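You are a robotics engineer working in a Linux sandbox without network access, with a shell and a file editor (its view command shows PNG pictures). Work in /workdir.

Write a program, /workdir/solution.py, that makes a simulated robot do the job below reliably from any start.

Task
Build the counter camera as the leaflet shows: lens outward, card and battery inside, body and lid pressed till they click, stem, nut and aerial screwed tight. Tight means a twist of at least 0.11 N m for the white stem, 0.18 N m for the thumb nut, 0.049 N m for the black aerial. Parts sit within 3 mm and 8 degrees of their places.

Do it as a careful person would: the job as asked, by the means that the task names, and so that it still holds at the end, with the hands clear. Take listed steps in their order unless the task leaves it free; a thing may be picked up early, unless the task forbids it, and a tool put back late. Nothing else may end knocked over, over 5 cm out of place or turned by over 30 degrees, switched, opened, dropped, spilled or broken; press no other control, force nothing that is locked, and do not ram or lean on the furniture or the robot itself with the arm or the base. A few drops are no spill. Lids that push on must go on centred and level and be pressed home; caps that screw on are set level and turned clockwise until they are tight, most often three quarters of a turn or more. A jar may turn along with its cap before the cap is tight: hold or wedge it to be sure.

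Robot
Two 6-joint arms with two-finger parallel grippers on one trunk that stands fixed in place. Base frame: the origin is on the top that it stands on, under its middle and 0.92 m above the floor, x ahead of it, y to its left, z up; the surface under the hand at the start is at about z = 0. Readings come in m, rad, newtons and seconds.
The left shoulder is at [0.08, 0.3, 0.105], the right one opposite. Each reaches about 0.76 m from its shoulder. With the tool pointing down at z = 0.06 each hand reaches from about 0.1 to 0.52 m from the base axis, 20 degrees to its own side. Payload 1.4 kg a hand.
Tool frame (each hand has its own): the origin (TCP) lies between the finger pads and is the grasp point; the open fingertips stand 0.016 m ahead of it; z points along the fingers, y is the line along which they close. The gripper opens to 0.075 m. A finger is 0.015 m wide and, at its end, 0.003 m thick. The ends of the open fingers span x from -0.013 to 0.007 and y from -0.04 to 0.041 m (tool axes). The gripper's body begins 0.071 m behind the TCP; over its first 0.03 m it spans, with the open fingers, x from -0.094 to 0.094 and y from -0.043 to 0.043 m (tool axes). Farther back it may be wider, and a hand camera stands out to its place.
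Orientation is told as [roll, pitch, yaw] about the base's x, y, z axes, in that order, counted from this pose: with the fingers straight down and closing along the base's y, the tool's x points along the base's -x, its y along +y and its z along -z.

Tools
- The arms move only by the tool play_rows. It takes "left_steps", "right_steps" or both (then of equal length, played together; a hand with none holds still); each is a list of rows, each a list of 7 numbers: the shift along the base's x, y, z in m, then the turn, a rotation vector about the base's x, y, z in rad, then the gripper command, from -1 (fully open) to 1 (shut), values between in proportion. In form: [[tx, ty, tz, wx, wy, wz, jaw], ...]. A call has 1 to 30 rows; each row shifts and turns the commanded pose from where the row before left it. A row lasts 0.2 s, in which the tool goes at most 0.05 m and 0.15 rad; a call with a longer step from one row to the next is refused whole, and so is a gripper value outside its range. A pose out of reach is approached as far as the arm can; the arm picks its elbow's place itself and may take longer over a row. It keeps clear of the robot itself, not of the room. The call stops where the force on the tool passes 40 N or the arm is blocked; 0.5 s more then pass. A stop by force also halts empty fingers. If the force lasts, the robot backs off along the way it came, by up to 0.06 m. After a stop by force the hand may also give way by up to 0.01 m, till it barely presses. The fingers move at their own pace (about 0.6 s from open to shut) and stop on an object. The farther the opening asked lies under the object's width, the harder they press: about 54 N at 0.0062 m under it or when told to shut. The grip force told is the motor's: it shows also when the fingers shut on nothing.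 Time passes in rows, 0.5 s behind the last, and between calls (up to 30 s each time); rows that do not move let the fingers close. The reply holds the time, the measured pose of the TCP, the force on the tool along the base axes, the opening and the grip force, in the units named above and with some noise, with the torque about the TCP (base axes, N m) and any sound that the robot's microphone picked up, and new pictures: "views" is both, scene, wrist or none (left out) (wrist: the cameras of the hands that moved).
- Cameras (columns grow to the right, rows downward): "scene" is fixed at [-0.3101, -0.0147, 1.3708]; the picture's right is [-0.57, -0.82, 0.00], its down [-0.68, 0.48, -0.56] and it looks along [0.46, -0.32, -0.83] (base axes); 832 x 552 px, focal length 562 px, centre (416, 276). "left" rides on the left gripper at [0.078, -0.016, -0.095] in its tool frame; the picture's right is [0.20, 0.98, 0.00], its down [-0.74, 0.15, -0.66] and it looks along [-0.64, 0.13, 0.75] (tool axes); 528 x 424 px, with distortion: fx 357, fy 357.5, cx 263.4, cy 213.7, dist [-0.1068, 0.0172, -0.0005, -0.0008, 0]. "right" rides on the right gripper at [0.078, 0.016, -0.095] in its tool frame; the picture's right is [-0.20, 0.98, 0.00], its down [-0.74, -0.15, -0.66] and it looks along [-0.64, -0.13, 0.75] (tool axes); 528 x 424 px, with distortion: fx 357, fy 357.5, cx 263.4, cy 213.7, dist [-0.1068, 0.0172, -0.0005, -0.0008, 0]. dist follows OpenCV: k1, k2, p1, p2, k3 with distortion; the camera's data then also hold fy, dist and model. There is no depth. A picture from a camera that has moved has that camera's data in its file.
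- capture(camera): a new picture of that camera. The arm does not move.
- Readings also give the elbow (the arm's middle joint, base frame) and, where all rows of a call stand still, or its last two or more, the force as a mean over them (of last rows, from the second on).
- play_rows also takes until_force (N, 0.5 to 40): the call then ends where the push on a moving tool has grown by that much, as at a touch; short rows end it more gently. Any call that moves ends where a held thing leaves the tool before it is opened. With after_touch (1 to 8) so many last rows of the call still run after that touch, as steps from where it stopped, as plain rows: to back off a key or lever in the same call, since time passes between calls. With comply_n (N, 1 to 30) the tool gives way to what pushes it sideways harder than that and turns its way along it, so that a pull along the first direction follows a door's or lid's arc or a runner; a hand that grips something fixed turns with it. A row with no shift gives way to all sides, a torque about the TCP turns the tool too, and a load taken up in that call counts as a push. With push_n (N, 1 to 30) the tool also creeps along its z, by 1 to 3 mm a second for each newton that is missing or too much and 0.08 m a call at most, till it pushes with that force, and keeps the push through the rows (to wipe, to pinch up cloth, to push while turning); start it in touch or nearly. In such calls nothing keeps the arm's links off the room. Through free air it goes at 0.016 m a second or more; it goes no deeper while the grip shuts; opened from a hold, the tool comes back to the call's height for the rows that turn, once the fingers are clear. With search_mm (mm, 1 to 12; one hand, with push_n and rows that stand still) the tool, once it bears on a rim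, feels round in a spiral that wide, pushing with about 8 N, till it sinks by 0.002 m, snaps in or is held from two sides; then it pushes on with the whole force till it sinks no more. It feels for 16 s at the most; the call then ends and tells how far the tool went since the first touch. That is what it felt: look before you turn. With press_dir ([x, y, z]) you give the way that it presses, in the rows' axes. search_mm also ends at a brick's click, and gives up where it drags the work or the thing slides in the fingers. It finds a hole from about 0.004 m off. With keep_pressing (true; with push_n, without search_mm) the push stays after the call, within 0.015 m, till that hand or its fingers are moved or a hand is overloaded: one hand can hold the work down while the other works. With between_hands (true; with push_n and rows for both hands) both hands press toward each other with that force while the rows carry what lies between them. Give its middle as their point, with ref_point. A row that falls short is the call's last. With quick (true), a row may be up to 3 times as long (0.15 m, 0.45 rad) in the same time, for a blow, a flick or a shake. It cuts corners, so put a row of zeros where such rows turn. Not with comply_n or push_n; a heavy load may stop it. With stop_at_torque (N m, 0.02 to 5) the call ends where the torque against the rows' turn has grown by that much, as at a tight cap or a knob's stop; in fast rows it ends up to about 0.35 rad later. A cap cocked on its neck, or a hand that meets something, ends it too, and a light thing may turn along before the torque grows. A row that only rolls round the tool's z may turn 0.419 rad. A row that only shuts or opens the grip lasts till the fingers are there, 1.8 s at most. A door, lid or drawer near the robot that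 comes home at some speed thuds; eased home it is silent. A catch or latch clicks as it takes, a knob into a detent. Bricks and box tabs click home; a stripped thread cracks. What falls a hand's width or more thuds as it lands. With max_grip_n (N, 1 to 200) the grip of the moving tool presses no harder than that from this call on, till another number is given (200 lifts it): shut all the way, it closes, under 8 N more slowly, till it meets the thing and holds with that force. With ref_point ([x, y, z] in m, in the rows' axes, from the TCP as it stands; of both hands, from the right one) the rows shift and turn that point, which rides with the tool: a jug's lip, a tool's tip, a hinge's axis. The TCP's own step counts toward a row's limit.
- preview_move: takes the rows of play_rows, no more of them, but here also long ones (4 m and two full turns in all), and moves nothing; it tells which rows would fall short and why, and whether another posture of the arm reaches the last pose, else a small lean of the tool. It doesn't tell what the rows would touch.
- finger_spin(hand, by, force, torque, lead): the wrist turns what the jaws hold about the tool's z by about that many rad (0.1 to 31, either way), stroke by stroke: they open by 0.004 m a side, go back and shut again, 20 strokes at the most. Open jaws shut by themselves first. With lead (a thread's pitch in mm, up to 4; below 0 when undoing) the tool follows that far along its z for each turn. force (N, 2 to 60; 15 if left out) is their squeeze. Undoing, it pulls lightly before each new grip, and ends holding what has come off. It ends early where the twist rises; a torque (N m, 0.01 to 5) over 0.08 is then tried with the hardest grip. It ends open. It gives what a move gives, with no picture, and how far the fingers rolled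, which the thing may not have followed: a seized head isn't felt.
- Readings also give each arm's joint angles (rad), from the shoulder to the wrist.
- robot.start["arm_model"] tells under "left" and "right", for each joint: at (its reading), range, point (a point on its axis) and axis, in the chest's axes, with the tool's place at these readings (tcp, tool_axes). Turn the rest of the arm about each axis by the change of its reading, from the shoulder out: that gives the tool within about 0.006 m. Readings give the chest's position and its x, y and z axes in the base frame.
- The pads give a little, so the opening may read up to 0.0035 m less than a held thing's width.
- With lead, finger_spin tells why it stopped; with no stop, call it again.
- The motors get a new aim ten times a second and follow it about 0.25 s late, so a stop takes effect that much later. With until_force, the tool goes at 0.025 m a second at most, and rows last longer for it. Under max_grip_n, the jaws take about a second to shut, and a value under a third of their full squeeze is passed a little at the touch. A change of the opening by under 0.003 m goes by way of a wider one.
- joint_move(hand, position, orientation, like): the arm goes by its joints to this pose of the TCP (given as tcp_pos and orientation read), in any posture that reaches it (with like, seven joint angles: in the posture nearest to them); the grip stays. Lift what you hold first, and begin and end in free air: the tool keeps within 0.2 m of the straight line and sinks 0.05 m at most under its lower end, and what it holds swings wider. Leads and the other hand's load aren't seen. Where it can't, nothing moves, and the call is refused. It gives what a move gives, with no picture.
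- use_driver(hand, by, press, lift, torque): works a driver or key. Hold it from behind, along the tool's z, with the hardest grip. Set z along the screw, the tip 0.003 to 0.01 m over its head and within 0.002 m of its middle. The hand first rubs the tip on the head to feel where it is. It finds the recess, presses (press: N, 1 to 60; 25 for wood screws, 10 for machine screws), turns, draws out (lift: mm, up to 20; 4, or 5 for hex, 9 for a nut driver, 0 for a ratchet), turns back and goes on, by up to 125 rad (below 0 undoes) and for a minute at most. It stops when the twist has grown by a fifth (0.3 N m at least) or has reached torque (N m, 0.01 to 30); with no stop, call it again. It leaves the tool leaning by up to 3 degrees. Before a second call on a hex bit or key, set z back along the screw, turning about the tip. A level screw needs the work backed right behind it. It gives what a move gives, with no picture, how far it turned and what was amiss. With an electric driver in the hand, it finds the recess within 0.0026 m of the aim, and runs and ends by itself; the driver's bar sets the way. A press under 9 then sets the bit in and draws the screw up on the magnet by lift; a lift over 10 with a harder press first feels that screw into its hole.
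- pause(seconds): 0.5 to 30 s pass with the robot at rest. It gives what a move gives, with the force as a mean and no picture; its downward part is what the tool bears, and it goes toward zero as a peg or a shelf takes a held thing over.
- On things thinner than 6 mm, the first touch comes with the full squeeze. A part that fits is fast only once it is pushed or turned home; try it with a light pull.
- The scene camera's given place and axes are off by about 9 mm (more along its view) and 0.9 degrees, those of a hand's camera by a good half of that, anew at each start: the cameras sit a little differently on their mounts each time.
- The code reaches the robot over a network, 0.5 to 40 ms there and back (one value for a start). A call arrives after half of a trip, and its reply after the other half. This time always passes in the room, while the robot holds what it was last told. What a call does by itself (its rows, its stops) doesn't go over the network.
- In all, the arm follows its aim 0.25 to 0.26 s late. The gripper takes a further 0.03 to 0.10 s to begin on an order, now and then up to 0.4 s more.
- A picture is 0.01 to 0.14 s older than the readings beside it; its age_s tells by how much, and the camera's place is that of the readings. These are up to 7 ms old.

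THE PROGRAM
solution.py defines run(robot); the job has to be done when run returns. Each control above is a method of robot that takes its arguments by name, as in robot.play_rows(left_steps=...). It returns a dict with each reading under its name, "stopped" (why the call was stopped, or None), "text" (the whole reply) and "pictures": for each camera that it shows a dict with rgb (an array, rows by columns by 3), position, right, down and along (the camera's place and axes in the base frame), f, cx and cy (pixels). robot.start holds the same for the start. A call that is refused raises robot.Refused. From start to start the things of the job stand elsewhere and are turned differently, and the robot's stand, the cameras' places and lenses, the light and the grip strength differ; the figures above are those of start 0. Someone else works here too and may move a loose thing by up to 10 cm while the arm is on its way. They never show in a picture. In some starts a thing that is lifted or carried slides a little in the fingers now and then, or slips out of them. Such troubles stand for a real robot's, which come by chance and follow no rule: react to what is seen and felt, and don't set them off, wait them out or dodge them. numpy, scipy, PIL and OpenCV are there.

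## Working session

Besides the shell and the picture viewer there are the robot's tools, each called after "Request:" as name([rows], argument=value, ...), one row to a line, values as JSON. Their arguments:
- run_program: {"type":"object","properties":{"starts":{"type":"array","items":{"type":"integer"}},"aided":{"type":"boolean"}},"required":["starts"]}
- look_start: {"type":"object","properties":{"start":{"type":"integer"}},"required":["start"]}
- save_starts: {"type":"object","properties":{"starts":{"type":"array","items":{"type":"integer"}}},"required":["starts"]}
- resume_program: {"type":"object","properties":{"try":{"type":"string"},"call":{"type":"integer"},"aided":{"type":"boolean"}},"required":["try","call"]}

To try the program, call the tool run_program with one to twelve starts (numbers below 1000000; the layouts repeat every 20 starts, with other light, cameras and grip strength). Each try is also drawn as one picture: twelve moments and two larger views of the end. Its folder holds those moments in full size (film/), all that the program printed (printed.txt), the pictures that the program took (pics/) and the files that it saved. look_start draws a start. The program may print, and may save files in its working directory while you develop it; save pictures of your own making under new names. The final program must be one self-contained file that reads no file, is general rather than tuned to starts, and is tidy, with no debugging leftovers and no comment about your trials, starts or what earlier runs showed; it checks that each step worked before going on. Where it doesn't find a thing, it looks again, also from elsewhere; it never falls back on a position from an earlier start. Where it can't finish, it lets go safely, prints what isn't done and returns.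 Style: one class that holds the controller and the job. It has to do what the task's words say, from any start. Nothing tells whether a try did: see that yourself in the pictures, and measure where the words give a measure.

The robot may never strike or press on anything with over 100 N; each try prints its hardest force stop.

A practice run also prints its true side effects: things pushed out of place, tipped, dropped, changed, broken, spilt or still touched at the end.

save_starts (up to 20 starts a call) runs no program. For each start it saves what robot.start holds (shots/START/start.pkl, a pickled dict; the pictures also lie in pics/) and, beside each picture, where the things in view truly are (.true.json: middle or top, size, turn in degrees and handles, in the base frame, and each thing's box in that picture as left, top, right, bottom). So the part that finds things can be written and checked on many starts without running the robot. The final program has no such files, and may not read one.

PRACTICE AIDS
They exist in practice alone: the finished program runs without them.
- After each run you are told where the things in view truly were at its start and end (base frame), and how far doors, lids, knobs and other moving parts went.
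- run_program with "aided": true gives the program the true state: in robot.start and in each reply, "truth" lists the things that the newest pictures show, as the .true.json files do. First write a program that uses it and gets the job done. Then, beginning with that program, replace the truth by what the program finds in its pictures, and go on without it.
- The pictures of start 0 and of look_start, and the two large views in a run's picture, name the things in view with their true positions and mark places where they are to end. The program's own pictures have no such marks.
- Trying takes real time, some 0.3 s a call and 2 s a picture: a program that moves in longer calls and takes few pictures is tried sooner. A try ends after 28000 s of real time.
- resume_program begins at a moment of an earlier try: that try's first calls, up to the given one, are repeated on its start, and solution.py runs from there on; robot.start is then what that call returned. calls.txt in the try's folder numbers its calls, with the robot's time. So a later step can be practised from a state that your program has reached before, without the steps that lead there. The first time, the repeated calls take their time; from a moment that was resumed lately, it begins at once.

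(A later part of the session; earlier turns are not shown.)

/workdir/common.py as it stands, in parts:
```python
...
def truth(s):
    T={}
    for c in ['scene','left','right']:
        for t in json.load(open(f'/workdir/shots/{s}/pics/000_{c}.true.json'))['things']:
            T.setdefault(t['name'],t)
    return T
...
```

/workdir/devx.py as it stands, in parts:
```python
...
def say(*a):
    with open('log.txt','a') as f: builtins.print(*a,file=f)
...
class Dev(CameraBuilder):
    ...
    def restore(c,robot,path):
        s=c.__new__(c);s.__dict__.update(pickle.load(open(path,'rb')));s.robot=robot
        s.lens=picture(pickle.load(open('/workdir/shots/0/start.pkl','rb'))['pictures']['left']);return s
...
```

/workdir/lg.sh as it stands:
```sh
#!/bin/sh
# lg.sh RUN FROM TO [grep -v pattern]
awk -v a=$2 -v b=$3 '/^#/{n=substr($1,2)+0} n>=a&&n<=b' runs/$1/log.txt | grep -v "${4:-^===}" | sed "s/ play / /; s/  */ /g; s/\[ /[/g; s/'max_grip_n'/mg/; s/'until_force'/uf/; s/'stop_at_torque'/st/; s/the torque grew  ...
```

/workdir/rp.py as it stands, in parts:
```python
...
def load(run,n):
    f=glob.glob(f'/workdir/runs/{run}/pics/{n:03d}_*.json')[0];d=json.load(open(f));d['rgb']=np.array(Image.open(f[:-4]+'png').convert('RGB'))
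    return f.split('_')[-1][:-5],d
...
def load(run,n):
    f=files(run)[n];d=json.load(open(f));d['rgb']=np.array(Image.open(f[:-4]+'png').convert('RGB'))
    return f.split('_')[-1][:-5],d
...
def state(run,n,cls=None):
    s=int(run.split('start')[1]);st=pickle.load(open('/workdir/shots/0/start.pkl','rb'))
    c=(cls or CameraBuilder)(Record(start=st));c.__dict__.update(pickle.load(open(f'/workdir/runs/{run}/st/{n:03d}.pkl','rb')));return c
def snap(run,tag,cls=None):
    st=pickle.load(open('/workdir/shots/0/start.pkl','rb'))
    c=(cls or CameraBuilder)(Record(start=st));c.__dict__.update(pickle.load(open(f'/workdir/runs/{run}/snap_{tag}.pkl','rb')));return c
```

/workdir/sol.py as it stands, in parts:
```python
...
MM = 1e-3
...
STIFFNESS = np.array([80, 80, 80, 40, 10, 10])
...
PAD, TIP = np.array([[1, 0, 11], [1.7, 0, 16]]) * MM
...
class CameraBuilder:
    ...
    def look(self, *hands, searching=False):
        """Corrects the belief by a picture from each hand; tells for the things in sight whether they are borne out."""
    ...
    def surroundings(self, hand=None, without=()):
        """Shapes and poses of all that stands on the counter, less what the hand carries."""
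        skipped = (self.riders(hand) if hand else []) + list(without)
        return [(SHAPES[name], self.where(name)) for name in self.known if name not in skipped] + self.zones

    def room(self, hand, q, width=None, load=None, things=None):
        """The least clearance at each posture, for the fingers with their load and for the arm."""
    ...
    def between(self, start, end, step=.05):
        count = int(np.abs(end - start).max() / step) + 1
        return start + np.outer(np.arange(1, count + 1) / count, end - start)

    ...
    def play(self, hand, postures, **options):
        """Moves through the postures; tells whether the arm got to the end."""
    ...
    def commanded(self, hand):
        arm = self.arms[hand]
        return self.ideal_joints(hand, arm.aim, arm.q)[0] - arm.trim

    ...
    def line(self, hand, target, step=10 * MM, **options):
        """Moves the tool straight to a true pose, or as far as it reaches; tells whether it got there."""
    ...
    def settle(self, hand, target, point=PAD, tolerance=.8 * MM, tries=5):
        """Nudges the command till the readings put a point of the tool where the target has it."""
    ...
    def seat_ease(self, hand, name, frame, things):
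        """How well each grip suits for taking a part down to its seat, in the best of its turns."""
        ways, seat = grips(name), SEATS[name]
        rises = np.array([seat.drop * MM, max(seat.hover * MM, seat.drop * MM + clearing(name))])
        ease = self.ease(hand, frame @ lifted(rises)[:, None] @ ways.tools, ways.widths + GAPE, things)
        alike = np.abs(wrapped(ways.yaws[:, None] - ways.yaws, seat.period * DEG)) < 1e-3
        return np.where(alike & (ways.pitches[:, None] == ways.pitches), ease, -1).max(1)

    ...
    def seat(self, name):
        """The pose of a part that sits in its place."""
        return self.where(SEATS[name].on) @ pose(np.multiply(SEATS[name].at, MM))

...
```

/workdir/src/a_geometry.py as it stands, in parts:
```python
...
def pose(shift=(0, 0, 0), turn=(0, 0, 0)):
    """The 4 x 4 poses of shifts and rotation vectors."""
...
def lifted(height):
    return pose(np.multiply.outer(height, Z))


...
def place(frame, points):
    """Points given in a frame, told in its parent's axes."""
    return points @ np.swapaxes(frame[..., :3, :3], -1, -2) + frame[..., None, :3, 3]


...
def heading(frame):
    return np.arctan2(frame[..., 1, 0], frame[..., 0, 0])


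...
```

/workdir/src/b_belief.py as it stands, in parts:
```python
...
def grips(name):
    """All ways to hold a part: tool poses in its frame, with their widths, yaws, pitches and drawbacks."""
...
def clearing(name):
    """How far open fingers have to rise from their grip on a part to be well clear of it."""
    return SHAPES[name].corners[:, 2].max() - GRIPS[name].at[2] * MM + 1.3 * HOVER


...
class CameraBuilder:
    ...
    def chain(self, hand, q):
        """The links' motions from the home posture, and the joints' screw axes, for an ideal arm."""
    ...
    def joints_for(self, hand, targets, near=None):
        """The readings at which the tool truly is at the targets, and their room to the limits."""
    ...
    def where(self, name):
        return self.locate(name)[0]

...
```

```bash
cd /workdir; export OMP_NUM_THREADS=1; cat > t1.py <<'E'
from rp import *
c=snap('021_start41','back137');name='arm'
for k in c.known:print(k,(c.where(k)[:3,3]*1e3).round(),round(heading(c.where(k))/DEG))
g=grips(name);things=c.surroundings(without=[name])
for h in SIDE:
    tools = lifted(np.array([0, HOVER, max(HOVER + SAG, clearing(name))]))[:, None] @ c.where(name) @ g.tools
    q,m=c.joints_for(h,tools)
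    print(h,'margin',(m.min(0)*100).round().reshape(5,-1));
    t,a=c.room(h,q,.036,np.zeros((0,3)),things);print('tips',(t.reshape(3,-1).min(0)*1e3).reshape(5,-1));print('arm',(a.reshape(3,-1).min(0)*1e3).reshape(5,-1))
    print(c.seat_ease(h,name,c.seat(name),things).reshape(5,-1))
E
python3 t1.py; W=200 ./lg.sh 021_start43 660 682; W=200 ./lg.sh 021_start43 795 886 "look\|^==="
```

```text
leaflet [616. -72.  -0.] -94
stem [341.  17.  22.] -45
aerial [439. 198.   8.] -142
board [354. 233.   0.] -94
battery [452.  -9.  -0.] -122
body [ 430. -165.    0.] -115
foot [341.  18.  -0.] 0
lid [245. 250.  11.] 89
arm [215. 255.  10.] 94
block [ 261. -172.   -0.] -57
nut [222. -74.   0.] -160
card [ 239. -186.    8.] 123
left margin [[-100. -100. -100.   19.   28.   45.   45.   44.   43.   41.]
 [-100. -100. -100. -100.   15.   37.   37.   37.   37.   37.]
 [-100. -100. -100. -100. -100.   28.   29.   30.   32.   34.]
 [-100. -100. -100. -100. -100.   21.   22.   24.   28.   28.]
 [-100. -100. -100. -100. -100.  -13.   11.   20.   19.    1.]]
tips [[-38.7 -31.8 -24.4 -21.2  -7.7   6.1   6.8   6.8   6.1   5.5]
 [-33.2 -28.4 -21.8 -15.5  -8.3   5.3   6.    6.    5.3   3.9]
 [-21.9 -17.7 -13.8 -10.   -6.2   4.6   5.4   5.4  -0.6  -2. ]
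 [ -6.1  -3.7  -1.7  -0.6   0.2   4.2   5.   -2.9  -7.9  -4.8]
 [  9.6  10.4   8.7   6.7   5.4   4.1  -0.8 -11.4 -14.   -5.7]]
arm [[-57.7 -54.7 -45.9 -27.3  -9.8 -44.4 -30.   -9.1   0.1  -1.6]
 [-39.2 -39.5 -33.6 -26.8 -10.8 -59.7 -33.7  -9.7 -11.2  -7.4]
 [-23.4 -24.1 -19.6 -15.  -11.5 -62.2 -33.4 -22.1 -18.9  -9.4]
 [-10.9  -6.9  -3.4  -1.5  -0.8 -59.3 -32.2 -32.9 -23.7  -9. ]
 [  9.9  13.   13.9  13.7  11.9 -58.5 -40.  -39.4 -24.8  -9.1]]
[[-1.  -0.8 -0.6 -0.5 -0.3 -0.3 -0.5 -0.6 -0.8 -1. ]
 [-0.3 -0.5 -0.6 -1.  -1.  -1.  -1.  -0.7 -0.5 -0.3]
 [ 0.3 -0.2 -0.7 -1.  -1.  -1.  -1.  -0.8 -0.2  0.2]
 [ 0.8  0.  -1.  -1.  -1.  -1.  -1.  -1.  -0.1  0.7]
 [ 1.   0.1 -1.  -1.  -1.  -1.  -1.  -1.   0.   1. ]]
right margin [[-100. -100. -100. -100. -100. -100. -100. -100. -100. -100.]
 [-100. -100. -100. -100. -100. -100. -100. -100. -100. -100.]
 [-100. -100. -100. -100. -100. -100. -100. -100. -100. -100.]
 [-100. -100. -100. -100. -100. -100. -100. -100. -100.   42.]
 [-100. -100. -100. -100. -100. -100. -100. -100.   39.   81.]]
tips [[ -9.7  -6.8 -10.8  -2.5 -10.5  -3.4  -8.1  -9.2 -11.1 -14.6]
 [ -6.5  -6.5  -6.6  -6.3  -4.   -7.3  -8.1  -8.5  -8.1  -8.3]
 [ -6.1  -9.   -9.2  -4.8  -3.  -11.6  -8.8  -6.   -4.5  -0.5]
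 [ -3.9  -8.2  -9.9  -9.   -9.6 -15.9 -10.2  -3.2  -6.8  -4.8]
 [  0.4  -9.4 -12.6 -11.9 -14.9 -19.9 -11.1  -4.5 -14.   -5.7]]
arm [[-32.5 -34.3 -34.8 -36.  -34.3 -46.7 -23.8   0.9   7.1   4.1]
 [-19.5 -20.4 -22.5 -23.7 -22.7 -63.1 -38.8  -8.3  -7.3  -8.2]
 [ -6.5  -8.4  -9.6 -10.6 -11.1 -68.4 -43.3 -26.6 -23.7 -20.7]
 [  4.7   5.1   4.    1.8   0.3 -72.6 -46.5 -26.7 -35.  -36.5]
 [ 19.2  17.7   2.4   8.1   6.6 -67.5 -45.1 -43.4 -52.1 -51.7]]
[[-1.  -1.  -1.  -1.  -1.  -1.  -1.  -1.  -1.  -1. ]
 [-0.1 -0.   0.   0.  -0.  -1.  -1.  -1.  -1.  -1. ]
 [ 1.   1.   1.   1.   1.  -1.  -1.  -1.  -1.  -1. ]
 [ 1.   1.   1.   1.   1.  -1.  -1.  -1.  -1.  -1. ]
 [ 1.   1.   1.   1.   1.  -1.  -1.  -1.  -1.  -1. ]]
#660 look r body:57/91/8 aeri:64/93/0 lid:69/91/1 boar:58/88/1
#661 look l left:107/89/0 body:188/89/4 arm:35/96/6w lid:87/80/6 foot:88/84/0 aeri:35/94/2 bloc:53/87/2 stem:22/86/0
#662 r n1 [206.6 24.5 218 ] F[-0 -1 -2] M0.02 w13.0 g21 
#663 r n1 [207 24.5 217.6] F[1 -1 1] M0.00 w13.0 g20 
#664 r n1 [207 24.1 216.4] F[-1 -2 -3] M-0.04 w13.0 g20 
#665 look r body:60/84/10 aeri:64/95/1 lid:57/91/3 boar:55/91/5
#666 look l left:107/89/0 body:200/85/5w arm:37/91/10 lid:87/78/4 foot:88/82/6 aeri:41/97/11 bloc:50/94/0 stem:22/81/0
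#667 r n2 [206.2 25.2 211.5] F[-2 -3 -4] M0.01 w13.0 g20 
#668 r n1 [205 27.1 213 ] F[-1 -3 -2] M0.05 w13.0 g20 
#669 r n1 [205.5 28 214.9] F[1 1 1] M0.01 w13.0 g20 
#670 r n1 [206.1 28.9 215 ] F[1 2 2] M0.00 w13.0 g20 
#671 look r body:68/88/1 lid:72/90/1 aeri:64/96/1 boar:57/88/1
#672 look l left:107/91/0 body:172/90/5 arm:39/50/0! lid:87/77/2 aeri:38/84/0 foot:87/86/0 bloc:53/87/4 stem:15/80/0
#673 r n1 [206.3 29.2 214.6] F[-1 0 -0] M-0.01 w13.0 g20 
#674 r n1 [206.3 27.8 213 ] F[-2 -1 -2] M-0.03 w13.0 g21 
#675 r n1 [206.3 27.1 213.4] F[-2 -0 -0] M0.01 w13.0 g20 
#676 r n4 [207 28 209.1] F[1 2 2] M-0.03 w13.0 g21 
#677 r n3 [206.3 27.5 202.4] F[-1 -0 2] M0.02 w13.0 g20 heard: pop
HEARD 677 ['pop'] 1
FEEL 675 aerial [-0.1 -0.2 13.9 2.4 0.4 -0.8] True 2 -> [0.1 0.3 2.9]
#678 look r body:62/96/0 lid:60/88/2 aeri:64/92/5 boar:73/89/0
#679 look l left:107/94/0 body:173/88/13 arm:35/96/4w lid:87/78/4 foot:87/86/0 aeri:34/91/1 bloc:50/94/0 stem:22/81/0
#680 r n1 [205.3 25.7 197.2] F[-0 0 0] M-0.04 w20.1 g0 
#681 r n9 [205.3 26.1 277.9] F[-0 -2 -4] M-0.02 w20.1 g0 
#682 look r righ:94/76/0 lid:41/83/6 boar:46/90/5 aeri:46/86/1
#795 l n1 [204.5 25.3 200.4] F[-0 0 1] M-0.05 w13.2 g10 {mg: 14.0} 
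#796 l n10 [204.7 24.1 201 ] F[1 1 -1] M-0.03 w13.2 g10 {st: 0.1} STOP 6 (left): TQ
#797 l n1 [204.7 24.1 201 ] F[0 1 -0] M-0.01 w23.2 g0 
#798 l n5 [207.3 27.7 200.3] F[-0 1 -2] M-0.05 w23.2 g0 
stroke 798 aerial 6 True sq14 rise 0.4 foot 90.0
#801 l n1 [203.5 25.4 200.2] F[-0 1 -1] M-0.04 w23.2 g0 
#802 l n1 [204.3 24.8 200.9] F[0 0 -0] M0.00 w23.2 g0 
#803 l n1 [204.5 25.1 201.4] F[0 -1 -0] M0.01 w13.5 g14 {mg: 14.0} 
#804 l n10 [205.4 24.1 201.6] F[0 -0 -0] M-0.03 w13.5 g14 {st: 0.1} STOP 3 (left): TQ
#805 l n1 [204.8 25.1 201.2] F[-0 2 -2] M-0.04 w23.3 g0 
#806 l n3 [206.1 26.8 200.7] F[-0 0 1] M-0.03 w23.3 g0 
stroke 806 aerial 6 True sq14 rise 0.5 foot 90.0
#809 l n5 [203.4 25.6 200.2] F[-0 -1 1] M0.05 w23.3 g0 
#810 l n8 [202.9 26.9 270.1] F[-1 3 -4] M0.00 w23.3 g0 
#811 l n9 [230.9 52 208.4] F[-0 0 1] M0.02 w23.3 g0 
#812 join l n0 [230.9 52 208.4] F[-1 0 0] M0.02 w23.3 g0 
#813 l n1 [232.3 51.9 208.7] F[-1 0 -2] M-0.01 w0.0 g0 
#815 l n2 [232.5 52.4 196.9] F[1 -2 2] M0.02 w0.0 g1 
#816 l n1 [232.1 52.1 196 ] F[1 -2 5] M-0.03 w0.0 g0 
#817 l n2 [232.4 51.9 195.7] F[-1 2 2] M0.03 w0.0 g1 
#818 l n2 [233.1 51.8 195.4] F[-1 2 6] M-0.01 w0.0 g1 
#819 l n2 [233.3 50.8 194.9] F[-3 3 9] M0.02 w0.0 g1 
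#820 l n2 [234.3 51 193.6] F[-2 2 15] M0.01 w0.0 g1 
#821 l n2 [235.2 50 191.6] F[-2 4 15] M0.00 w0.0 g0 
#822 l n1 [235.2 50.1 191.3] F[-3 4 17] M0.00 w0.0 g0 
#823 l n8 [236.7 47 197.7] F[0 -0 4] M-0.02 w0.0 g0 
#824 l n4 [236 46.4 226.2] F[-0 0 -1] M-0.03 w0.0 g1 
REARM 824 aerial 0.008
#825 l n7 [206.7 25 273.4] F[1 0 -1] M-0.01 w29.1 g0 
#827 l n1 [206.2 25.1 272.8] F[1 -0 -1] M-0.01 w29.1 g0 
#828 l n8 [207.3 24.2 201.2] F[0 -1 -0] M-0.01 w29.1 g0 {uf: 15} 
#830 l n1 [206.7 24.3 201.1] F[0 -1 2] M0.02 w29.1 g0 
#831 l n1 [204.4 24.5 200.4] F[1 -2 2] M0.01 w13.1 g15 {mg: 20} 
#832 l n1 [205.1 24.8 200.2] F[-0 1 0] M0.02 w13.1 g33 {mg: 40} 
#833 l n2 [204.5 25.1 202.8] F[0 0 -2] M-0.03 w13.2 g34 
#834 l n1 [205.3 25.6 206 ] F[-0 -1 -3] M0.03 w13.1 g33 
#835 l n1 [205 24.9 208.2] F[2 -2 -0] M0.00 w13.2 g34 
#836 l n1 [205.9 24.6 211.6] F[0 -2 0] M0.03 w13.1 g33 
#837 l n3 [205.3 24.8 200.3] F[0 0 1] M0.02 w13.1 g34 
#838 l n2 [205.3 24.8 199 ] F[0 -0 2] M0.02 w13.1 g34 
#839 l n2 [205.3 24.4 199.4] F[-1 1 -1] M0.00 w13.1 g34 
#840 l n1 [205.2 24.5 199.4] F[-0 -0 -0] M0.01 w23.6 g0 
#841 l n8 [203.7 24.2 273.2] F[-0 1 -1] M-0.02 w23.6 g0 
#842 l n12 [234.6 48.7 211.9] F[-0 -0 1] M0.02 w23.6 g0 
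#843 l n1 [234 49.8 209.1] F[-0 0 -0] M0.03 w0.0 g0 
#845 l n2 [233.6 50.5 197.1] F[0 0 0] M-0.02 w0.0 g0 
#846 l n1 [234.1 49.8 195.9] F[1 -0 3] M0.01 w0.0 g0 
#847 l n2 [234.3 49.9 195.6] F[-0 0 3] M-0.02 w0.0 g0 
#848 l n2 [234.5 49.8 195.3] F[-0 0 7] M0.00 w0.0 g0 
#849 l n2 [234.4 49.5 194.6] F[-0 4 9] M-0.05 w0.0 g0 
#850 l n1 [234.2 49.4 194.4] F[-0 2 15] M-0.08 w0.0 g0 
#851 l n1 [234.9 49.1 193.9] F[-1 2 18] M0.03 w0.0 g0 
#852 l n1 [235.8 48.9 191.1] F[-3 3 16] M0.05 w0.0 g0 
#853 l n6 [234.7 49.1 195.9] F[-0 2 -0] M-0.01 w0.0 g0 
#854 l n4 [234.5 48.3 226 ] F[-1 2 -2] M-0.04 w0.0 g0 
REARM 854 body 0.005
PRINT Setback: no hand has room to get there
REARM 854 lid 0.005
PRINT Setback: no hand has room to get there
REARM 854 aerial 0.01
#855 l n7 [205.4 25.1 276 ] F[-1 -1 0] M-0.04 w29.0 g0 
#857 l n1 [205.8 21.3 273.4] F[-1 1 -2] M0.02 w29.0 g0 
#858 l n8 [208.2 22.4 201.2] F[0 -1 1] M0.03 w29.0 g0 {uf: 15} 
#860 l n1 [206.3 23.8 202.2] F[-0 -1 0] M-0.02 w29.0 g0 
#861 l n1 [206.4 23.7 202.1] F[-0 1 0] M0.07 w13.2 g16 {mg: 20} 
#862 l n1 [206.1 23.4 202.1] F[-1 0 1] M0.00 w13.0 g33 {mg: 40} 
#863 l n2 [205.4 24 204.9] F[-0 1 -4] M0.01 w13.0 g33 
#864 l n1 [205.4 24 206.6] F[-0 2 -5] M-0.01 w13.0 g34 
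#865 l n1 [205.2 24.1 209.8] F[0 0 -3] M0.05 w13.0 g33 
#866 l n1 [206.1 22.9 213.3] F[-1 -1 -1] M0.04 w13.0 g34 
#867 l n3 [206.3 24.1 202.4] F[-0 -0 2] M0.01 w13.0 g34 
#868 l n2 [206.6 23.9 201.8] F[-1 2 -0] M0.06 w13.0 g33 
#869 l n2 [206 23.3 202 ] F[-0 -0 1] M0.01 w13.0 g33 
#870 l n1 [206.1 23.3 202 ] F[-1 1 -0] M0.02 w23.8 g0 
#871 l n8 [205.2 22.4 273.3] F[-1 1 -2] M0.01 w23.8 g0 
#872 l n8 [231.5 51.5 209 ] F[-0 -1 1] M0.04 w23.8 g0 
#873 l n1 [231.7 51.5 207.3] F[-0 -0 -0] M0.02 w0.0 g0 
#875 l n2 [232.6 50.5 196 ] F[1 -2 3] M0.01 w0.0 g0 
#876 l n1 [232.6 50.3 195.9] F[-1 0 2] M-0.04 w0.0 g0 
#877 l n1 [232.2 50.5 195.5] F[1 -0 4] M-0.03 w0.0 g1 
#878 l n2 [232.5 50.1 195 ] F[-1 3 6] M-0.04 w0.0 g0 
#879 l n2 [233 50 194.5] F[-0 2 10] M-0.03 w0.0 g0 
#880 l n1 [233 49.8 194.1] F[-1 2 16] M0.01 w0.0 g0 
#881 l n1 [233.4 50 193.7] F[-2 2 17] M0.03 w0.0 g0 
#882 l n1 [233.9 49.8 191.1] F[-3 3 16] M0.00 w0.0 g0 
#883 l n6 [233.3 48.9 196 ] F[0 1 3] M0.00 w0.0 g0 
#884 l n4 [233 49 225.1] F[-1 1 -2] M-0.04 w0.0 g0 
REARM 884 lid 0.007
PRINT Setback: no hand has room to get there
PRINT Setback: a latch did not take
#885 l n3 [232.2 50.2 208.5] F[0 0 0] M0.04 w0.0 g0 
```

```bash
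cd /workdir; for p in "37 645" "39 641" "40 592" "42 658" "42 573" "38 518"; do set -- $p; echo "== $1"; W=150 ./lg.sh 021_start$1 $(($2-6)) $(($2+1)) "look\|^==="; done; echo; W=150 ./lg.sh 021_start43 1074 1100 "look\|^==="; grep "ADOPT" runs/021_start41/log.txt
```

```text
== 37
#640 l n1 [264.9 54.6 215.7] F[0 -2 2] M0.00 w13.2 g16 
#641 l n1 [264.4 55.2 214.7] F[0 -1 1] M0.00 w13.2 g16 
#644 l n4 [264.8 55.9 210.7] F[-0 -0 1] M0.03 w13.2 g17 
#645 l n3 [263.9 55.2 204 ] F[0 -1 4] M-0.04 w13.2 g17 heard: pop
HEARD 645 ['pop'] 1
FEEL 643 aerial [0.4 0.4 14.5 -3.7 -0.4 -1 ] True 2 -> [0.7 0.3 3.7]
== 39
#637 l n7 [354.4 17.3 203.1] F[1 -1 0] M-0.01 w25.2 g0 {uf: 15} 
#638 l n7 [352.9 17.5 205.3] F[-1 3 -2] M-0.04 w25.2 g0 
#639 l n1 [353.5 15.4 204.2] F[-1 2 -2] M0.02 w25.2 g0 
#640 l n1 [353.5 15.1 204.2] F[-1 -1 1] M0.03 w13.5 g10 {mg: 14.0} 
#641 l n16 [354.8 14.4 203.3] F[-2 1 0] M0.07 w13.5 g11 {st: 0.1} heard: pop
HEARD 641 ['pop'] 1
#642 l n1 [353.3 13.9 203.7] F[-2 1 -1] M0.02 w23.5 g0 
== 40
#586 r n5 [306.4 -27.9 181.6] F[1 0 0] M0.00 w74.4 g0 
#589 l n7 [357.3 63.4 203.3] F[1 -2 2] M0.03 w25.3 g0 {uf: 15} 
#590 l n5 [357.7 62.6 205.2] F[-1 2 -1] M-0.03 w25.3 g0 
#591 l n1 [357.8 62.5 204.9] F[-0 2 0] M0.01 w13.0 g13 {mg: 14.0} 
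#592 l n14 [355.6 58.7 204.9] F[2 -1 3] M0.06 w13.0 g12 {st: 0.1} heard: pop
HEARD 592 ['pop'] 1
#593 l n1 [355.2 59.9 204.5] F[0 -0 0] M0.03 w23.1 g0 
== 42
#652 l n1 [350.8 51.3 214.2] F[0 -1 1] M-0.02 w13.2 g16 
#653 l n1 [350.7 51.2 214.3] F[-1 -0 -1] M0.02 w13.2 g16 
#654 l n1 [350.8 51.5 214.6] F[0 -0 -1] M0.00 w13.2 g16 
#657 l n4 [351 51.6 210.8] F[0 0 2] M0.00 w13.2 g17 
#658 l n3 [350.5 52.4 203.8] F[1 -0 4] M-0.06 w13.1 g16 heard: pop
HEARD 658 ['pop'] 1
FEEL 656 aerial [-0.1 -0.7 13.3 1.1 -0.3 1 ] True 2 -> [-0.6 0.8 2.7]
== 42
#567 l n1 [352.4 7.3 223 ] F[-0 0 -2] M-0.02 w33.5 g32 
#568 l n1 [351.7 7 224.2] F[-1 1 -2] M-0.01 w33.5 g32 
#569 l n1 [351.2 6.8 224.2] F[2 -1 1] M0.01 w33.5 g32 
#570 l n4 [351.2 6.9 220.9] F[1 -2 2] M0.03 w33.5 g32 
#571 l n4 [352 7.1 219.7] F[-1 -0 5] M0.09 w33.5 g32 
#572 l n2 [354.4 6.9 202.7] F[1 -3 5] M0.25 w33.5 g32 
FEEL 569 battery [0.2 0.3 47.6 -1.7 -1.5 1.4] True 3 -> [1.2 2.1 26.2]
#573 l n6 [354.5 5.7 179.6] F[1 0 2] M-0.01 w33.5 g32 {uf: 12} heard: pop
HEARD 573 ['pop'] 0
== 38
#513 l n2 [310.2 3.1 198.3] F[2 -2 3] M-0.02 w0.0 g0 
#514 l n1 [310.5 2.4 196.6] F[0 0 1] M-0.01 w0.0 g0 
#515 l n2 [310.2 2.6 196 ] F[0 0 5] M0.00 w0.0 g0 
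#516 l n2 [310.1 2.6 194.9] F[0 0 9] M0.07 w0.0 g0 
#517 l n2 [310 2.7 193.5] F[-0 1 14] M-0.03 w0.0 g0 
#518 l n2 [310.3 2.6 191.6] F[-4 4 11] M0.04 w0.0 g0 heard: snap, pop
HEARD 518 ['snap, pop'] 1
#519 l n2 [310.7 1.3 190.6] F[-1 2 15] M-0.01 w0.0 g0 

#1074 l n10 [207.8 23 275.8] F[1 -1 2] M0.03 w28.8 g0 
#1076 l n1 [207.2 22.2 275.6] F[-0 0 -0] M0.00 w28.8 g0 
#1077 l n8 [207.1 21.8 200.8] F[0 -0 0] M-0.01 w28.8 g0 {uf: 15} 
#1079 l n1 [205.5 23.5 201.9] F[1 -1 0] M0.00 w28.8 g0 
#1080 l n1 [204.5 23.5 201.7] F[1 0 -0] M-0.01 w13.2 g18 {mg: 20} 
#1081 l n1 [204.5 23.5 201.7] F[-0 1 0] M0.02 w12.7 g50 {mg: 40} 
#1082 l n3 [204.5 23.9 204.8] F[0 1 -3] M-0.06 w12.7 g51 
#1083 l n1 [204.3 23.9 206.8] F[0 0 -2] M-0.02 w12.7 g51 
#1084 l n1 [204 23.9 208.6] F[1 -0 -3] M0.00 w12.7 g51 
#1085 l n1 [204.3 22.1 212.4] F[0 0 -2] M-0.01 w12.7 g51 
#1086 l n3 [204.1 22.8 209.3] F[-0 3 1] M-0.04 w12.7 g50 
#1087 l n2 [203.9 22.9 209 ] F[0 1 9] M-0.05 w12.7 g51 
#1088 l n3 [204 22.5 209.5] F[-0 2 -1] M-0.02 w12.7 g51 
#1089 l n1 [204 22.6 209.6] F[-0 1 -1] M-0.03 w23.6 g0 
#1090 l n7 [203.1 20.4 273.8] F[0 1 -2] M-0.02 w23.6 g0 
#1091 l n8 [234.8 47.1 210.9] F[1 0 1] M0.03 w23.6 g0 
#1092 l n1 [234.7 47 209.8] F[2 -1 3] M-0.07 w0.0 g40 
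#1094 l n2 [234.8 47.4 197.7] F[1 -2 2] M0.01 w0.0 g40 
#1095 l n1 [233.9 47.9 196.7] F[1 -2 2] M0.04 w0.0 g40 
#1096 l n1 [234.9 47.2 196.5] F[1 -0 1] M0.02 w0.0 g39 
#1097 l n2 [236 46 196.2] F[-1 0 4] M-0.04 w0.0 g39 
#1098 l n2 [235.1 47 195.1] F[-1 1 8] M0.00 w0.0 g39 heard: snap
HEARD 1098 ['snap'] 2
#1099 l n4 [235 46.5 196.1] F[-1 2 -0] M0.00 w0.0 g39 
#1100 l n4 [234.6 44.7 226.5] F[-0 1 -2] M0.01 w0.0 g39 
DONE aerial [206 24 209] y130 | true [204, 24, 209] -33.0 0 rise 0.1 foot 90 stem-foot 133 arm-stem -92 nut-stem -49 aerial-body -164
BEARINGS [131.7 132 132 131.8 132 130.7]
FINAL foot 90 stem-foot 133 arm-stem -92 nut-stem -49 aerial-body -164
PRINT The camera is built.
ADOPT 8 leaflet [638 -56 132] y-98 t0 merit 0.81
ADOPT 8 stem [455 269  58] y2 t0 | true [450, 261, 59] -93.0 0 merit 0.76
ADOPT 8 aerial [453 208  52] y-142 t0 | true [446, 202, 52] -93.0 0 merit 0.90
ADOPT 10 board [374 239   6] y-93 t0 | true [363, 236, 10] -93.0 0 merit 0.66
ADOPT 10 battery [464   0  28] y-113 t0 | true [461, -4, 29] 64.0 0 merit 0.82
ADOPT 12 body [ 429 -164   36] y-116 t0 | true [443, -161, 36] -115.0 0 merit 0.81
ADOPT 14 foot [341  16  17] y-0 t0 | true [350, 20, 17] -90.0 0 merit 0.77
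ADOPT 14 lid [244 249  24] y89 t17 | true [112, -16, 12] 112.0 0 merit 0.75
ADOPT 16 arm [208 243   7] y90 t0 | true [220, 256, 15] 95.0 8 merit 0.78
ADOPT 22 block [ 262 -173   10] y-57 t0 | true [272, -169, 10] -56.0 0 merit 0.79
ADOPT 22 nut [223 -74   8] y-160 t0 | true [232, -72, 8] 66.0 0 merit 0.89
ADOPT 24 card [ 241 -187   23] y123 t0 | true [251, -184, 24] -56.0 0 merit 0.69
```

```bash
cd /workdir; export OMP_NUM_THREADS=1; for p in "37 778 838" "39 752 777" "40 745 763"; do set -- $p; echo "== $1"; W=110 ./lg.sh 021_start$1 $2 $3 "look\|^===" | awk '/REARM/{f=1} f' ; done; cat > t1.py <<'E'
from rp import *
for run,ns in (('021_start43',(829,859,1078)),('021_start37',range(780,836)),('021_start39',range(752,775)),('021_start40',range(745,762))):
    for n in ns:
        if os.path.exists(f'runs/{run}/st/{n:03d}.pkl'):
            c=state(run,n);h,d=load(run,n);T=inv(c.where('body'))@c.where(h);print(run,n,h,'closing',T[:3,1].round(1),'z',T[:3,2].round(1),T[:3,3]*1e3)
E
python3 t1.py
```

```text
== 37
REARM 786 body 0.005
#787 l n12 [274.1 80.1 199.4] F[-0 -1 0] M0.00 w72.2 g0 
#789 l n1 [274.4 80.9 196.3] F[-4 -0 -4] M0.01 w72.2 g0 
#790 l n6 [274.6 80.6 146 ] F[1 -0 0] M0.02 w72.2 g0 {uf: 15} 
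#792 l n1 [275.3 80.4 145.3] F[0 0 0] M0.02 w72.2 g0 
#793 l n1 [275.4 80.7 145.4] F[-0 -1 1] M0.01 w55.6 g45 {mg: 45} heard: snap
HEARD 793 ['snap'] 2
#794 l n1 [275.2 80.4 145.6] F[1 -0 1] M-0.07 w55.6 g34 {mg: 40} 
#795 l n3 [275.4 80 146.2] F[4 -2 -2] M-0.06 w55.6 g35 
#796 l n1 [275.1 79.7 146.1] F[0 0 -5] M-0.06 w55.6 g35 
#797 l n1 [274.6 79.6 146.5] F[3 -1 -4] M-0.04 w55.6 g35 
#798 l n1 [274.9 79.8 146.6] F[2 -1 -5] M0.04 w55.6 g34 
#799 l n1 [275.3 79.5 146.5] F[-1 -1 -10] M0.03 w55.6 g34 
#800 l n1 [273.2 78 154.9] F[-1 1 -5] M0.02 w55.6 g35 heard: pop
HEARD 800 ['pop'] 1
#801 l n6 [275.2 76.8 152.8] F[0 0 4] M0.01 w55.6 g35 
#802 l n3 [275.7 77.3 151.9] F[-0 1 8] M-0.03 w55.6 g35 
#803 l n2 [275.7 77.7 151.4] F[0 0 10] M-0.02 w55.6 g34 
#804 l n2 [275.7 77.9 150.8] F[-1 1 13] M0.01 w55.6 g34 
#805 l n8 [275.8 77 153.3] F[-0 0 0] M0.03 w55.6 g35 
#806 l n1 [275.5 77.2 153.1] F[-0 -0 -0] M0.00 w65.5 g0 
#807 l n5 [275.3 77.3 196.2] F[-2 -0 -2] M0.00 w65.5 g0 
#808 l n14 [279.1 94.7 208.5] F[0 -0 2] M-0.06 w65.5 g0 
#809 l n1 [279.7 95.1 208.1] F[0 -1 0] M0.00 w0.0 g37 
#811 l n2 [280.4 93.1 196.8] F[1 -1 1] M0.01 w0.0 g38 
#812 l n1 [281.5 92.1 196.3] F[1 -1 3] M0.04 w0.0 g38 
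#813 l n1 [281.6 92.7 195 ] F[0 -1 3] M0.02 w0.0 g38 
#814 l n2 [282 92.7 194.3] F[-1 1 8] M-0.01 w0.0 g38 
#815 l n2 [281.9 92.7 193.8] F[-1 2 11] M0.02 w0.0 g38 
#816 l n2 [282.4 92.8 193.3] F[-2 1 14] M0.01 w0.0 g38 
#817 l n2 [282.5 91.6 190.2] F[-3 2 16] M0.04 w0.0 g37 
#818 l n1 [282.7 91.9 189.8] F[-2 3 19] M-0.01 w0.0 g38 
#819 l n6 [282.2 92 195.1] F[-1 1 4] M0.03 w0.0 g38 
#820 l n4 [282.7 92.8 223.3] F[-1 -2 -0] M0.02 w0.0 g38 
REARM 820 lid 0.005
PRINT Setback: no hand has room to get there
REARM 820 aerial 0.01
#821 l n9 [267.8 56.6 277.3] F[0 2 -2] M0.01 w29.1 g0 
#823 l n1 [265.6 55.7 276 ] F[1 -1 0] M0.00 w29.1 g0 
#824 l n8 [265.4 56.3 203.7] F[2 -0 0] M0.05 w29.1 g0 {uf: 15} 
#826 l n1 [265 56.2 203.6] F[0 -0 -0] M-0.02 w29.1 g0 
#827 l n1 [265.1 54.3 201.9] F[-0 0 -1] M0.01 w29.1 g0 
#828 l n1 [265.7 53.7 201.9] F[1 -0 1] M-0.02 w13.1 g17 {mg: 20} 
#829 l n1 [265.7 53.6 201.9] F[0 0 -0] M-0.01 w12.7 g33 {mg: 40} 
#830 l n2 [266.1 54 203 ] F[-0 0 -3] M0.04 w12.7 g33 
#831 l n1 [265.6 54.1 206.9] F[-1 0 -2] M0.02 w12.7 g33 
#832 l n1 [265.3 54.4 209.6] F[-1 1 -4] M0.07 w12.7 g33 
#833 l n1 [266.1 53.4 212.6] F[-1 0 -3] M0.02 w12.7 g33 
#834 l n3 [265.6 54.2 203.1] F[0 -0 1] M-0.06 w12.7 g33 
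#835 l n2 [265.7 54.6 202.3] F[0 -0 3] M0.02 w12.7 g33 
#836 l n2 [265.8 54.5 202.1] F[0 -1 1] M0.03 w12.7 g33 heard: snap
HEARD 836 ['snap'] 2
#837 l n1 [265.8 54.5 202 ] F[0 -0 0] M0.02 w23.6 g0 
#838 l n8 [266.5 56.5 273.7] F[-1 2 -2] M0.01 w23.6 g0 
DONE aerial [265 55 210] y158 | true [266, 55, 209] -85.0 0 rise 0.9 foot 27 stem-foot -143 arm-stem -86 nut-s
BEARINGS [158.5 158.3 158.2 155.3 157.6 158.2]
FINAL foot 27 stem-foot -143 arm-stem -86 nut-stem -35 aerial-body 117
PRINT The camera is built.
== 39
REARM 761 body 0.005
#762 l n4 [331.8 29.4 198.1] F[1 -1 -0] M0.01 w72.0 g0 
#764 l n1 [331.7 29.1 198.1] F[1 -1 1] M-0.03 w72.0 g0 
#765 l n6 [331.7 30.2 144.3] F[1 -1 1] M-0.01 w72.0 g0 {uf: 15} 
#767 l n1 [331.7 30.8 144.6] F[1 -0 -0] M0.00 w55.7 g44 {mg: 45} heard: snap
HEARD 767 ['snap'] 2
#768 l n1 [331.7 30.7 144.6] F[2 -0 0] M-0.05 w55.7 g33 {mg: 40} 
#769 l n2 [332.1 31 145.3] F[1 -2 -2] M-0.02 w55.7 g33 
#770 l n1 [332.4 31.2 145 ] F[1 -0 -3] M-0.04 w55.7 g33 
#771 l n1 [332.4 30.7 145.7] F[1 -1 -5] M0.00 w55.7 g33 
#772 l n1 [332.4 30.5 145.8] F[2 -1 -8] M0.00 w55.7 g33 
#773 l n1 [332.5 30.7 156 ] F[-1 1 -3] M-0.03 w55.7 g33 heard: pop
HEARD 773 ['pop'] 1
#774 l n4 [331.4 31 145.1] F[1 0 1] M-0.02 w55.7 g33 
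#775 l n2 [330.4 30.1 143.4] F[-0 -0 8] M0.09 w55.7 g33 heard: snap
HEARD 775 ['snap'] 2
#776 l n2 [330.6 29.9 144.4] F[-0 0 1] M-0.02 w55.7 g33 
#777 l n1 [330.7 30.2 144.4] F[-0 0 0] M0.02 w65.8 g0 
== 40
021_start43 829 left closing [-0. -1.  0.] z [-0.6 -0.  -0.8] [  5.6  29.1 106.5]
021_start43 859 left closing [ 0. -1.  0.] z [-0.6 -0.  -0.8] [  5.4  29.  106.2]
021_start43 1078 left closing [ 0. -1.  0.] z [-0.7 -0.  -0.8] [  5.1  30.4 105.8]
021_start37 788 left closing [-1. -0.  0.] z [-0.   0.6 -0.8] [  1.3  -3.2 104.5]
021_start37 791 left closing [-1. -0. -0.] z [ 0.   0.6 -0.8] [ 0.8 -3.3 51.1]
021_start37 810 left closing [-0.5 -0.9  0. ] z [-0.4  0.2 -0.9] [  6.6 -14.4 114.4]
021_start37 822 left closing [-0.5 -0.9  0. ] z [-0.5  0.2 -0.9] [  4.3  26.3 182.7]
021_start37 825 left closing [-0.5 -0.9  0. ] z [-0.4  0.2 -0.9] [  4.8  26.2 108.8]
021_start39 763 left closing [-1. -0.  0.] z [-0.   0.6 -0.8] [ -0.5  -2.2 103.4]
021_start39 766 left closing [-1. -0. -0.] z [-0.   0.6 -0.8] [-0.9 -3.3 49.6]
021_start40 757 left closing [-1.  0. -0.] z [ 0.   0.5 -0.9] [  1.5 -15.8 113.3]
```

```bash
cd /workdir; cat >> devx.py <<'E'
def resume(robot,run,n,cls=None):
    import glob
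    s=(cls or Dev).restore(robot,sorted(glob.glob(f'/workdir/runs/{run}/snap_*.pkl'))[0]);s.__dict__.update(pickle.load(open(f'/workdir/runs/{run}/st/{n:03d}.pkl','rb')));return s
E
cat > solution.py <<'E'
import sys; sys.path.insert(0,'/workdir')
from devx import *
@guard
def run(robot):
    s=resume(robot,'021_start43',844);h='left';arm=s.arms[h]
    def tr(tag):
        s.snap('right');say('T',tag,s.latches,*[(k,s.truth[k]['centre'],s.truth[k]['yaw'],s.truth[k]['tilt']) for k in('arm','body','lid','aerial') if k in s.truth])
    tr('start');say(s.truth['body']);s.look(h)
    T=s.where(h);top=place(s.where('lid'),np.array([[0,0,.023]]))[0];T=pose(top-place(T,TIP[None])[0])@T
    s.line(h,lifted(3*MM)@T);s.settle(h,lifted(2*MM)@T,TIP,2*MM,3);s.line(h,lifted(-MM)@T)
    q=arm.q
    def push(F,M=0):
        now=s.chain(h,q);J=np.cross(now.axes,place(now.tool,TIP[None])[0]-now.points)
        F=s.where('body')[:3,:3]@np.array(F,float);arm.trim=np.zeros(6)
        s.play(h,s.between(s.commanded(h),q+(J@F+now.axes[:,2]*M)/STIFFNESS,.012))
    for F,M in [((0,0,-6),0),((0,0,-10),0),((4,0,-10),0),((-4,0,-10),0),((0,4,-10),0),((0,-4,-10),0),((6,0,-10),0),((-6,0,-10),0),((0,6,-10),0),((0,-6,-10),0),((0,0,-10),.5),((0,0,-10),-.5),((0,0,0),0)]:
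        push(F,M);tr((F,M))
E
```

```text
(no output)
```

Request:
resume_program(try="021_start43", call=844, aided=true)

```text
start 43: the program ran to its end; ended at 1189 s after 30 calls; force stops 0; side effects: none; picture: runs/022_start43/film.png
truly, at the start (base frame, m): round black foot middle [0.169, -0.007, 0.017], turned 91.0 degrees; grey arm middle [0.409, -0.025, 0.007], turned 89.0 degrees; red memory card middle [0.196, -0.137, 0.024], turned -93.0 degrees; orange battery middle [0.484, -0.176, 0.029], turned 105.0 degrees; white stem middle [0.404, 0.21, 0.059], turned -90.0 degrees; white camera body middle [0.41, -0.151, 0.036], turned 65.0 degrees; grey lid middle [0.469, 0.049, 0.012], turned -166.0 degrees; black aerial middle [0.405, 0.15, 0.052], turned -90.0 degrees; blue parts board middle [0.32, 0.18, 0.01], turned -90.0 degrees; green tray middle [0.527, -0.387, 0.008], turned -90.0 degrees; small green bag middle [0.298, -0.47, 0.049], its own corners [[0.194, -0.388, 0.049], [0.184, -0.538, 0.049], [0.384, -0.551, 0.048], [0.394, -0.401, 0.048]], 100% lying open; small red bag middle [0.296, -0.467, 0.045], its own corners [[0.187, -0.392, 0.044], [0.186, -0.542, 0.045], [0.386, -0.542, 0.044], [0.387, -0.392, 0.044]], 100% lying open; small red bag middle [0.297, -0.469, 0.041], its own corners [[0.187, -0.394, 0.041], [0.188, -0.544, 0.041], [0.388, -0.544, 0.04], [0.387, -0.394, 0.04]], 100% lying open; small blue bag middle [0.294, -0.468, 0.037], its own corners [[0.185, -0.394, 0.037], [0.185, -0.544, 0.036], [0.385, -0.543, 0.036], [0.385, -0.393, 0.036]], 100% lying open; small red bag middle [0.293, -0.465, 0.033], its own corners [[0.178, -0.399, 0.032], [0.189, -0.548, 0.032], [0.389, -0.533, 0.032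], [0.377, -0.384, 0.032]], 100% lying open; small red bag middle [0.294, -0.481, 0.051], its own corners [[0.19, -0.398, 0.051], [0.179, -0.547, 0.051], [0.379, -0.562, 0.05], [0.389, -0.412, 0.051]], 100% lying open
truly, at the end (base frame, m): round black foot middle [0.169, -0.007, 0.017], turned 90.0 degrees; grey arm middle [0.201, 0.023, 0.104], turned 131.0 degrees; white stem middle [0.169, -0.007, 0.073], turned -137.0 degrees; thumb nut middle [0.169, -0.007, 0.119], turned 174.0 degrees; white camera body middle [0.226, 0.043, 0.139], turned 131.0 degrees; grey lid middle [0.233, 0.049, 0.178], turned 131.0 degrees; black aerial middle [0.204, 0.024, 0.209], turned -33.0 degrees; blue parts block middle [0.222, -0.139, 0.01], turned -93.0 degrees; blue parts board middle [0.32, 0.18, 0.01], turned -90.0 degrees; spares drawer middle [0.042, 0.09, -0.092], slid to 0.0 (shut 0.0, open 0.25); camera leaflet middle [0.624, -0.078, 0.133], turned -90.0 degrees; small red bag middle [0.296, -0.467, 0.045], its own corners [[0.187, -0.392, 0.044], [0.186, -0.542, 0.045], [0.386, -0.542, 0.044], [0.387, -0.392, 0.044]], 100% lying open; small green bag middle [0.298, -0.47, 0.049], its own corners [[0.194, -0.388, 0.049], [0.184, -0.538, 0.049], [0.384, -0.551, 0.048], [0.394, -0.401, 0.048]], 100% lying open; small red bag middle [0.293, -0.465, 0.033], its own corners [[0.178, -0.399, 0.032], [0.189, -0.548, 0.032], [0.389, -0.533, 0.032], [0.377, -0.384, 0.032]], 100% lying open; small red bag middle [0.297, -0.469, 0.041], its own corners [[0.187, -0.394, 0.041], [0.188, -0.544, 0.041], [0.388, -0.544, 0.04], [0.387, -0.394, 0.04]], 100% lying open; small blue bag middle [0.294, -0.468, 0.037], its own corners [[0.185, -0.394, 0.037], [0.185, -0.544, 0.036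], [0.385, -0.543, 0.036], [0.385, -0.393, 0.036]], 100% lying open
truly, parts that move: spares drawer slides from 0 (shut) to 250 (open) mm: 0 at the start, 0 to 0 on the way, 0 at the end; stationery drawer slides from 0 (shut) to 250 (open) mm: 0 at the start, 0 to 0 on the way, 0 at the end
```

```bash
cd /workdir; grep -v "look" runs/022_start43/log.txt | cut -c1-260; cat runs/022_start43/calls.txt | tail -3
```

```text
T start 1 ('arm', [0.201, 0.023, 0.104], 132.0, 0) ('body', [0.225, 0.044, 0.139], 132.0, 0) ('lid', [0.232, 0.05, 0.178], 131.0, 0) ('aerial', [0.203, 0.024, 0.209], -32.0, 0)
{'name': 'white camera body', 'centre': [0.225, 0.044, 0.139], 'size': [0.056, 0.076, 0.072], 'yaw': 132.0, 'tilt': 0, 'foot_top_z': [0.103, 0.175]}
#847 t1162 play l n2 [233.6  50.3 196.7] F[ 0. -1.  2.] M0.00 w0.1 g0  
#848 t1163 play l n1 [233.5  49.9 195.8] F[ 0. -1.  2.] M0.01 w0.1 g0  
#849 t1164 play l n3 [233.6  49.8 195.4] F[0. 0. 8.] M-0.02 w0.1 g0  
T ((0, 0, -6), 0) 1 ('arm', [0.201, 0.023, 0.104], 132.0, 0) ('body', [0.225, 0.044, 0.139], 131.0, 0) ('lid', [0.232, 0.049, 0.178], 131.0, 0) ('aerial', [0.204, 0.024, 0.209], -33.0, 0)
#851 t1165 play l n2 [234.5  50.  194.9] F[-2.  3.  7.] M0.07 w0.1 g0  
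T ((0, 0, -10), 0) 1 ('arm', [0.201, 0.023, 0.104], 132.0, 0) ('body', [0.225, 0.043, 0.139], 131.0, 0) ('lid', [0.233, 0.049, 0.178], 131.0, 0) ('aerial', [0.204, 0.024, 0.209], -33.0, 0)
#853 t1166 play l n3 [233.6  50.  194.5] F[-1.  0. 10.] M-0.03 w0.1 g0  
T ((4, 0, -10), 0) 1 ('arm', [0.201, 0.023, 0.104], 132.0, 0) ('body', [0.225, 0.043, 0.139], 131.0, 0) ('lid', [0.233, 0.049, 0.178], 131.0, 0) ('aerial', [0.204, 0.024, 0.209], -33.0, 0)
#855 t1168 play l n5 [235.4  48.2 195.2] F[-2.  3.  8.] M-0.02 w0.1 g0  
T ((-4, 0, -10), 0) 1 ('arm', [0.201, 0.023, 0.104], 131.0, 0) ('body', [0.226, 0.043, 0.139], 131.0, 1) ('lid', [0.234, 0.048, 0.178], 131.0, 1) ('aerial', [0.205, 0.022, 0.209], -33.0, 1)
#857 t1170 play l n7 [231.8  48.3 194.9] F[ 2.  3. 10.] M0.05 w0.1 g0  
T ((0, 4, -10), 0) 1 ('arm', [0.201, 0.023, 0.104], 131.0, 0) ('body', [0.225, 0.043, 0.139], 131.0, 0) ('lid', [0.232, 0.049, 0.178], 131.0, 0) ('aerial', [0.203, 0.023, 0.209], -33.0, 0)
#859 t1173 play l n13 [241.2  54.5 195.6] F[-3. -0. 12.] M0.02 w0.1 g0  
T ((0, -4, -10), 0) 1 ('arm', [0.201, 0.023, 0.104], 131.0, 0) ('body', [0.228, 0.045, 0.14], 131.0, 5) ('lid', [0.238, 0.053, 0.178], 131.0, 5) ('aerial', [0.212, 0.03, 0.213], -33.0, 5)
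#861 t1175 play l n7 [234.1  50.8 194.8] F[ 0.  2. 10.] M0.01 w0.1 g0  
T ((6, 0, -10), 0) 1 ('arm', [0.201, 0.023, 0.104], 131.0, 0) ('body', [0.226, 0.044, 0.139], 131.0, 0) ('lid', [0.233, 0.05, 0.178], 131.0, 0) ('aerial', [0.204, 0.025, 0.209], -33.0, 0)
#863 t1177 play l n7 [238.8  45.6 196.6] F[-2.  1.  8.] M-0.02 w0.1 g0  
T ((-6, 0, -10), 0) 1 ('arm', [0.201, 0.023, 0.104], 131.0, 0) ('body', [0.227, 0.042, 0.14], 131.0, 4) ('lid', [0.236, 0.046, 0.179], 131.0, 4) ('aerial', [0.209, 0.019, 0.21], -33.0, 4)
#865 t1179 play l n10 [229.1  45.3 196.8] F[2. 5. 9.] M0.00 w0.1 g1  
T ((0, 6, -10), 0) 1 ('arm', [0.201, 0.022, 0.104], 131.0, 0) ('body', [0.224, 0.042, 0.14], 131.0, 3) ('lid', [0.23, 0.046, 0.179], 131.0, 3) ('aerial', [0.2, 0.019, 0.209], -33.0, 3)
#867 t1184 play l n19 [250.2  61.1 196.6] F[-2.  0.  9.] M-0.03 w0.1 g0  
T ((0, -6, -10), 0) 1 ('arm', [0.202, 0.023, 0.104], 131.0, 0) ('body', [0.232, 0.049, 0.143], 131.0, 14) ('lid', [0.246, 0.061, 0.178], 131.0, 14) ('aerial', [0.224, 0.041, 0.218], -33.0, 14)
#869 t1186 play l n8 [237.9  50.4 195.6] F[-1. -0. 10.] M0.04 w0.1 g0  
T ((0, 0, -10), 0.5) 1 ('arm', [0.202, 0.023, 0.104], 131.0, 0) ('body', [0.227, 0.044, 0.14], 131.0, 2) ('lid', [0.235, 0.051, 0.178], 131.0, 2) ('aerial', [0.207, 0.026, 0.211], -33.0, 2)
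#871 t1188 play l n8 [234.9  47.8 195. ] F[-0.  1. 10.] M0.08 w0.1 g0  
T ((0, 0, -10), -0.5) 1 ('arm', [0.202, 0.023, 0.104], 131.0, 0) ('body', [0.226, 0.043, 0.139], 131.0, 0) ('lid', [0.234, 0.049, 0.178], 131.0, 0) ('aerial', [0.205, 0.024, 0.209], -33.0, 0)
#873 t1189 play l n4 [234.3  48.6 196.4] F[ 2. -1.  2.] M-0.03 w0.1 g0  
T ((0, 0, 0), 0) 1 ('arm', [0.201, 0.023, 0.104], 131.0, 0) ('body', [0.226, 0.043, 0.139], 131.0, 0) ('lid', [0.233, 0.049, 0.178], 131.0, 0) ('aerial', [0.204, 0.024, 0.209], -33.0, 0)
872 1187.9 s capture
873 1189.4 s play_rows
874 1189.4 s capture
```

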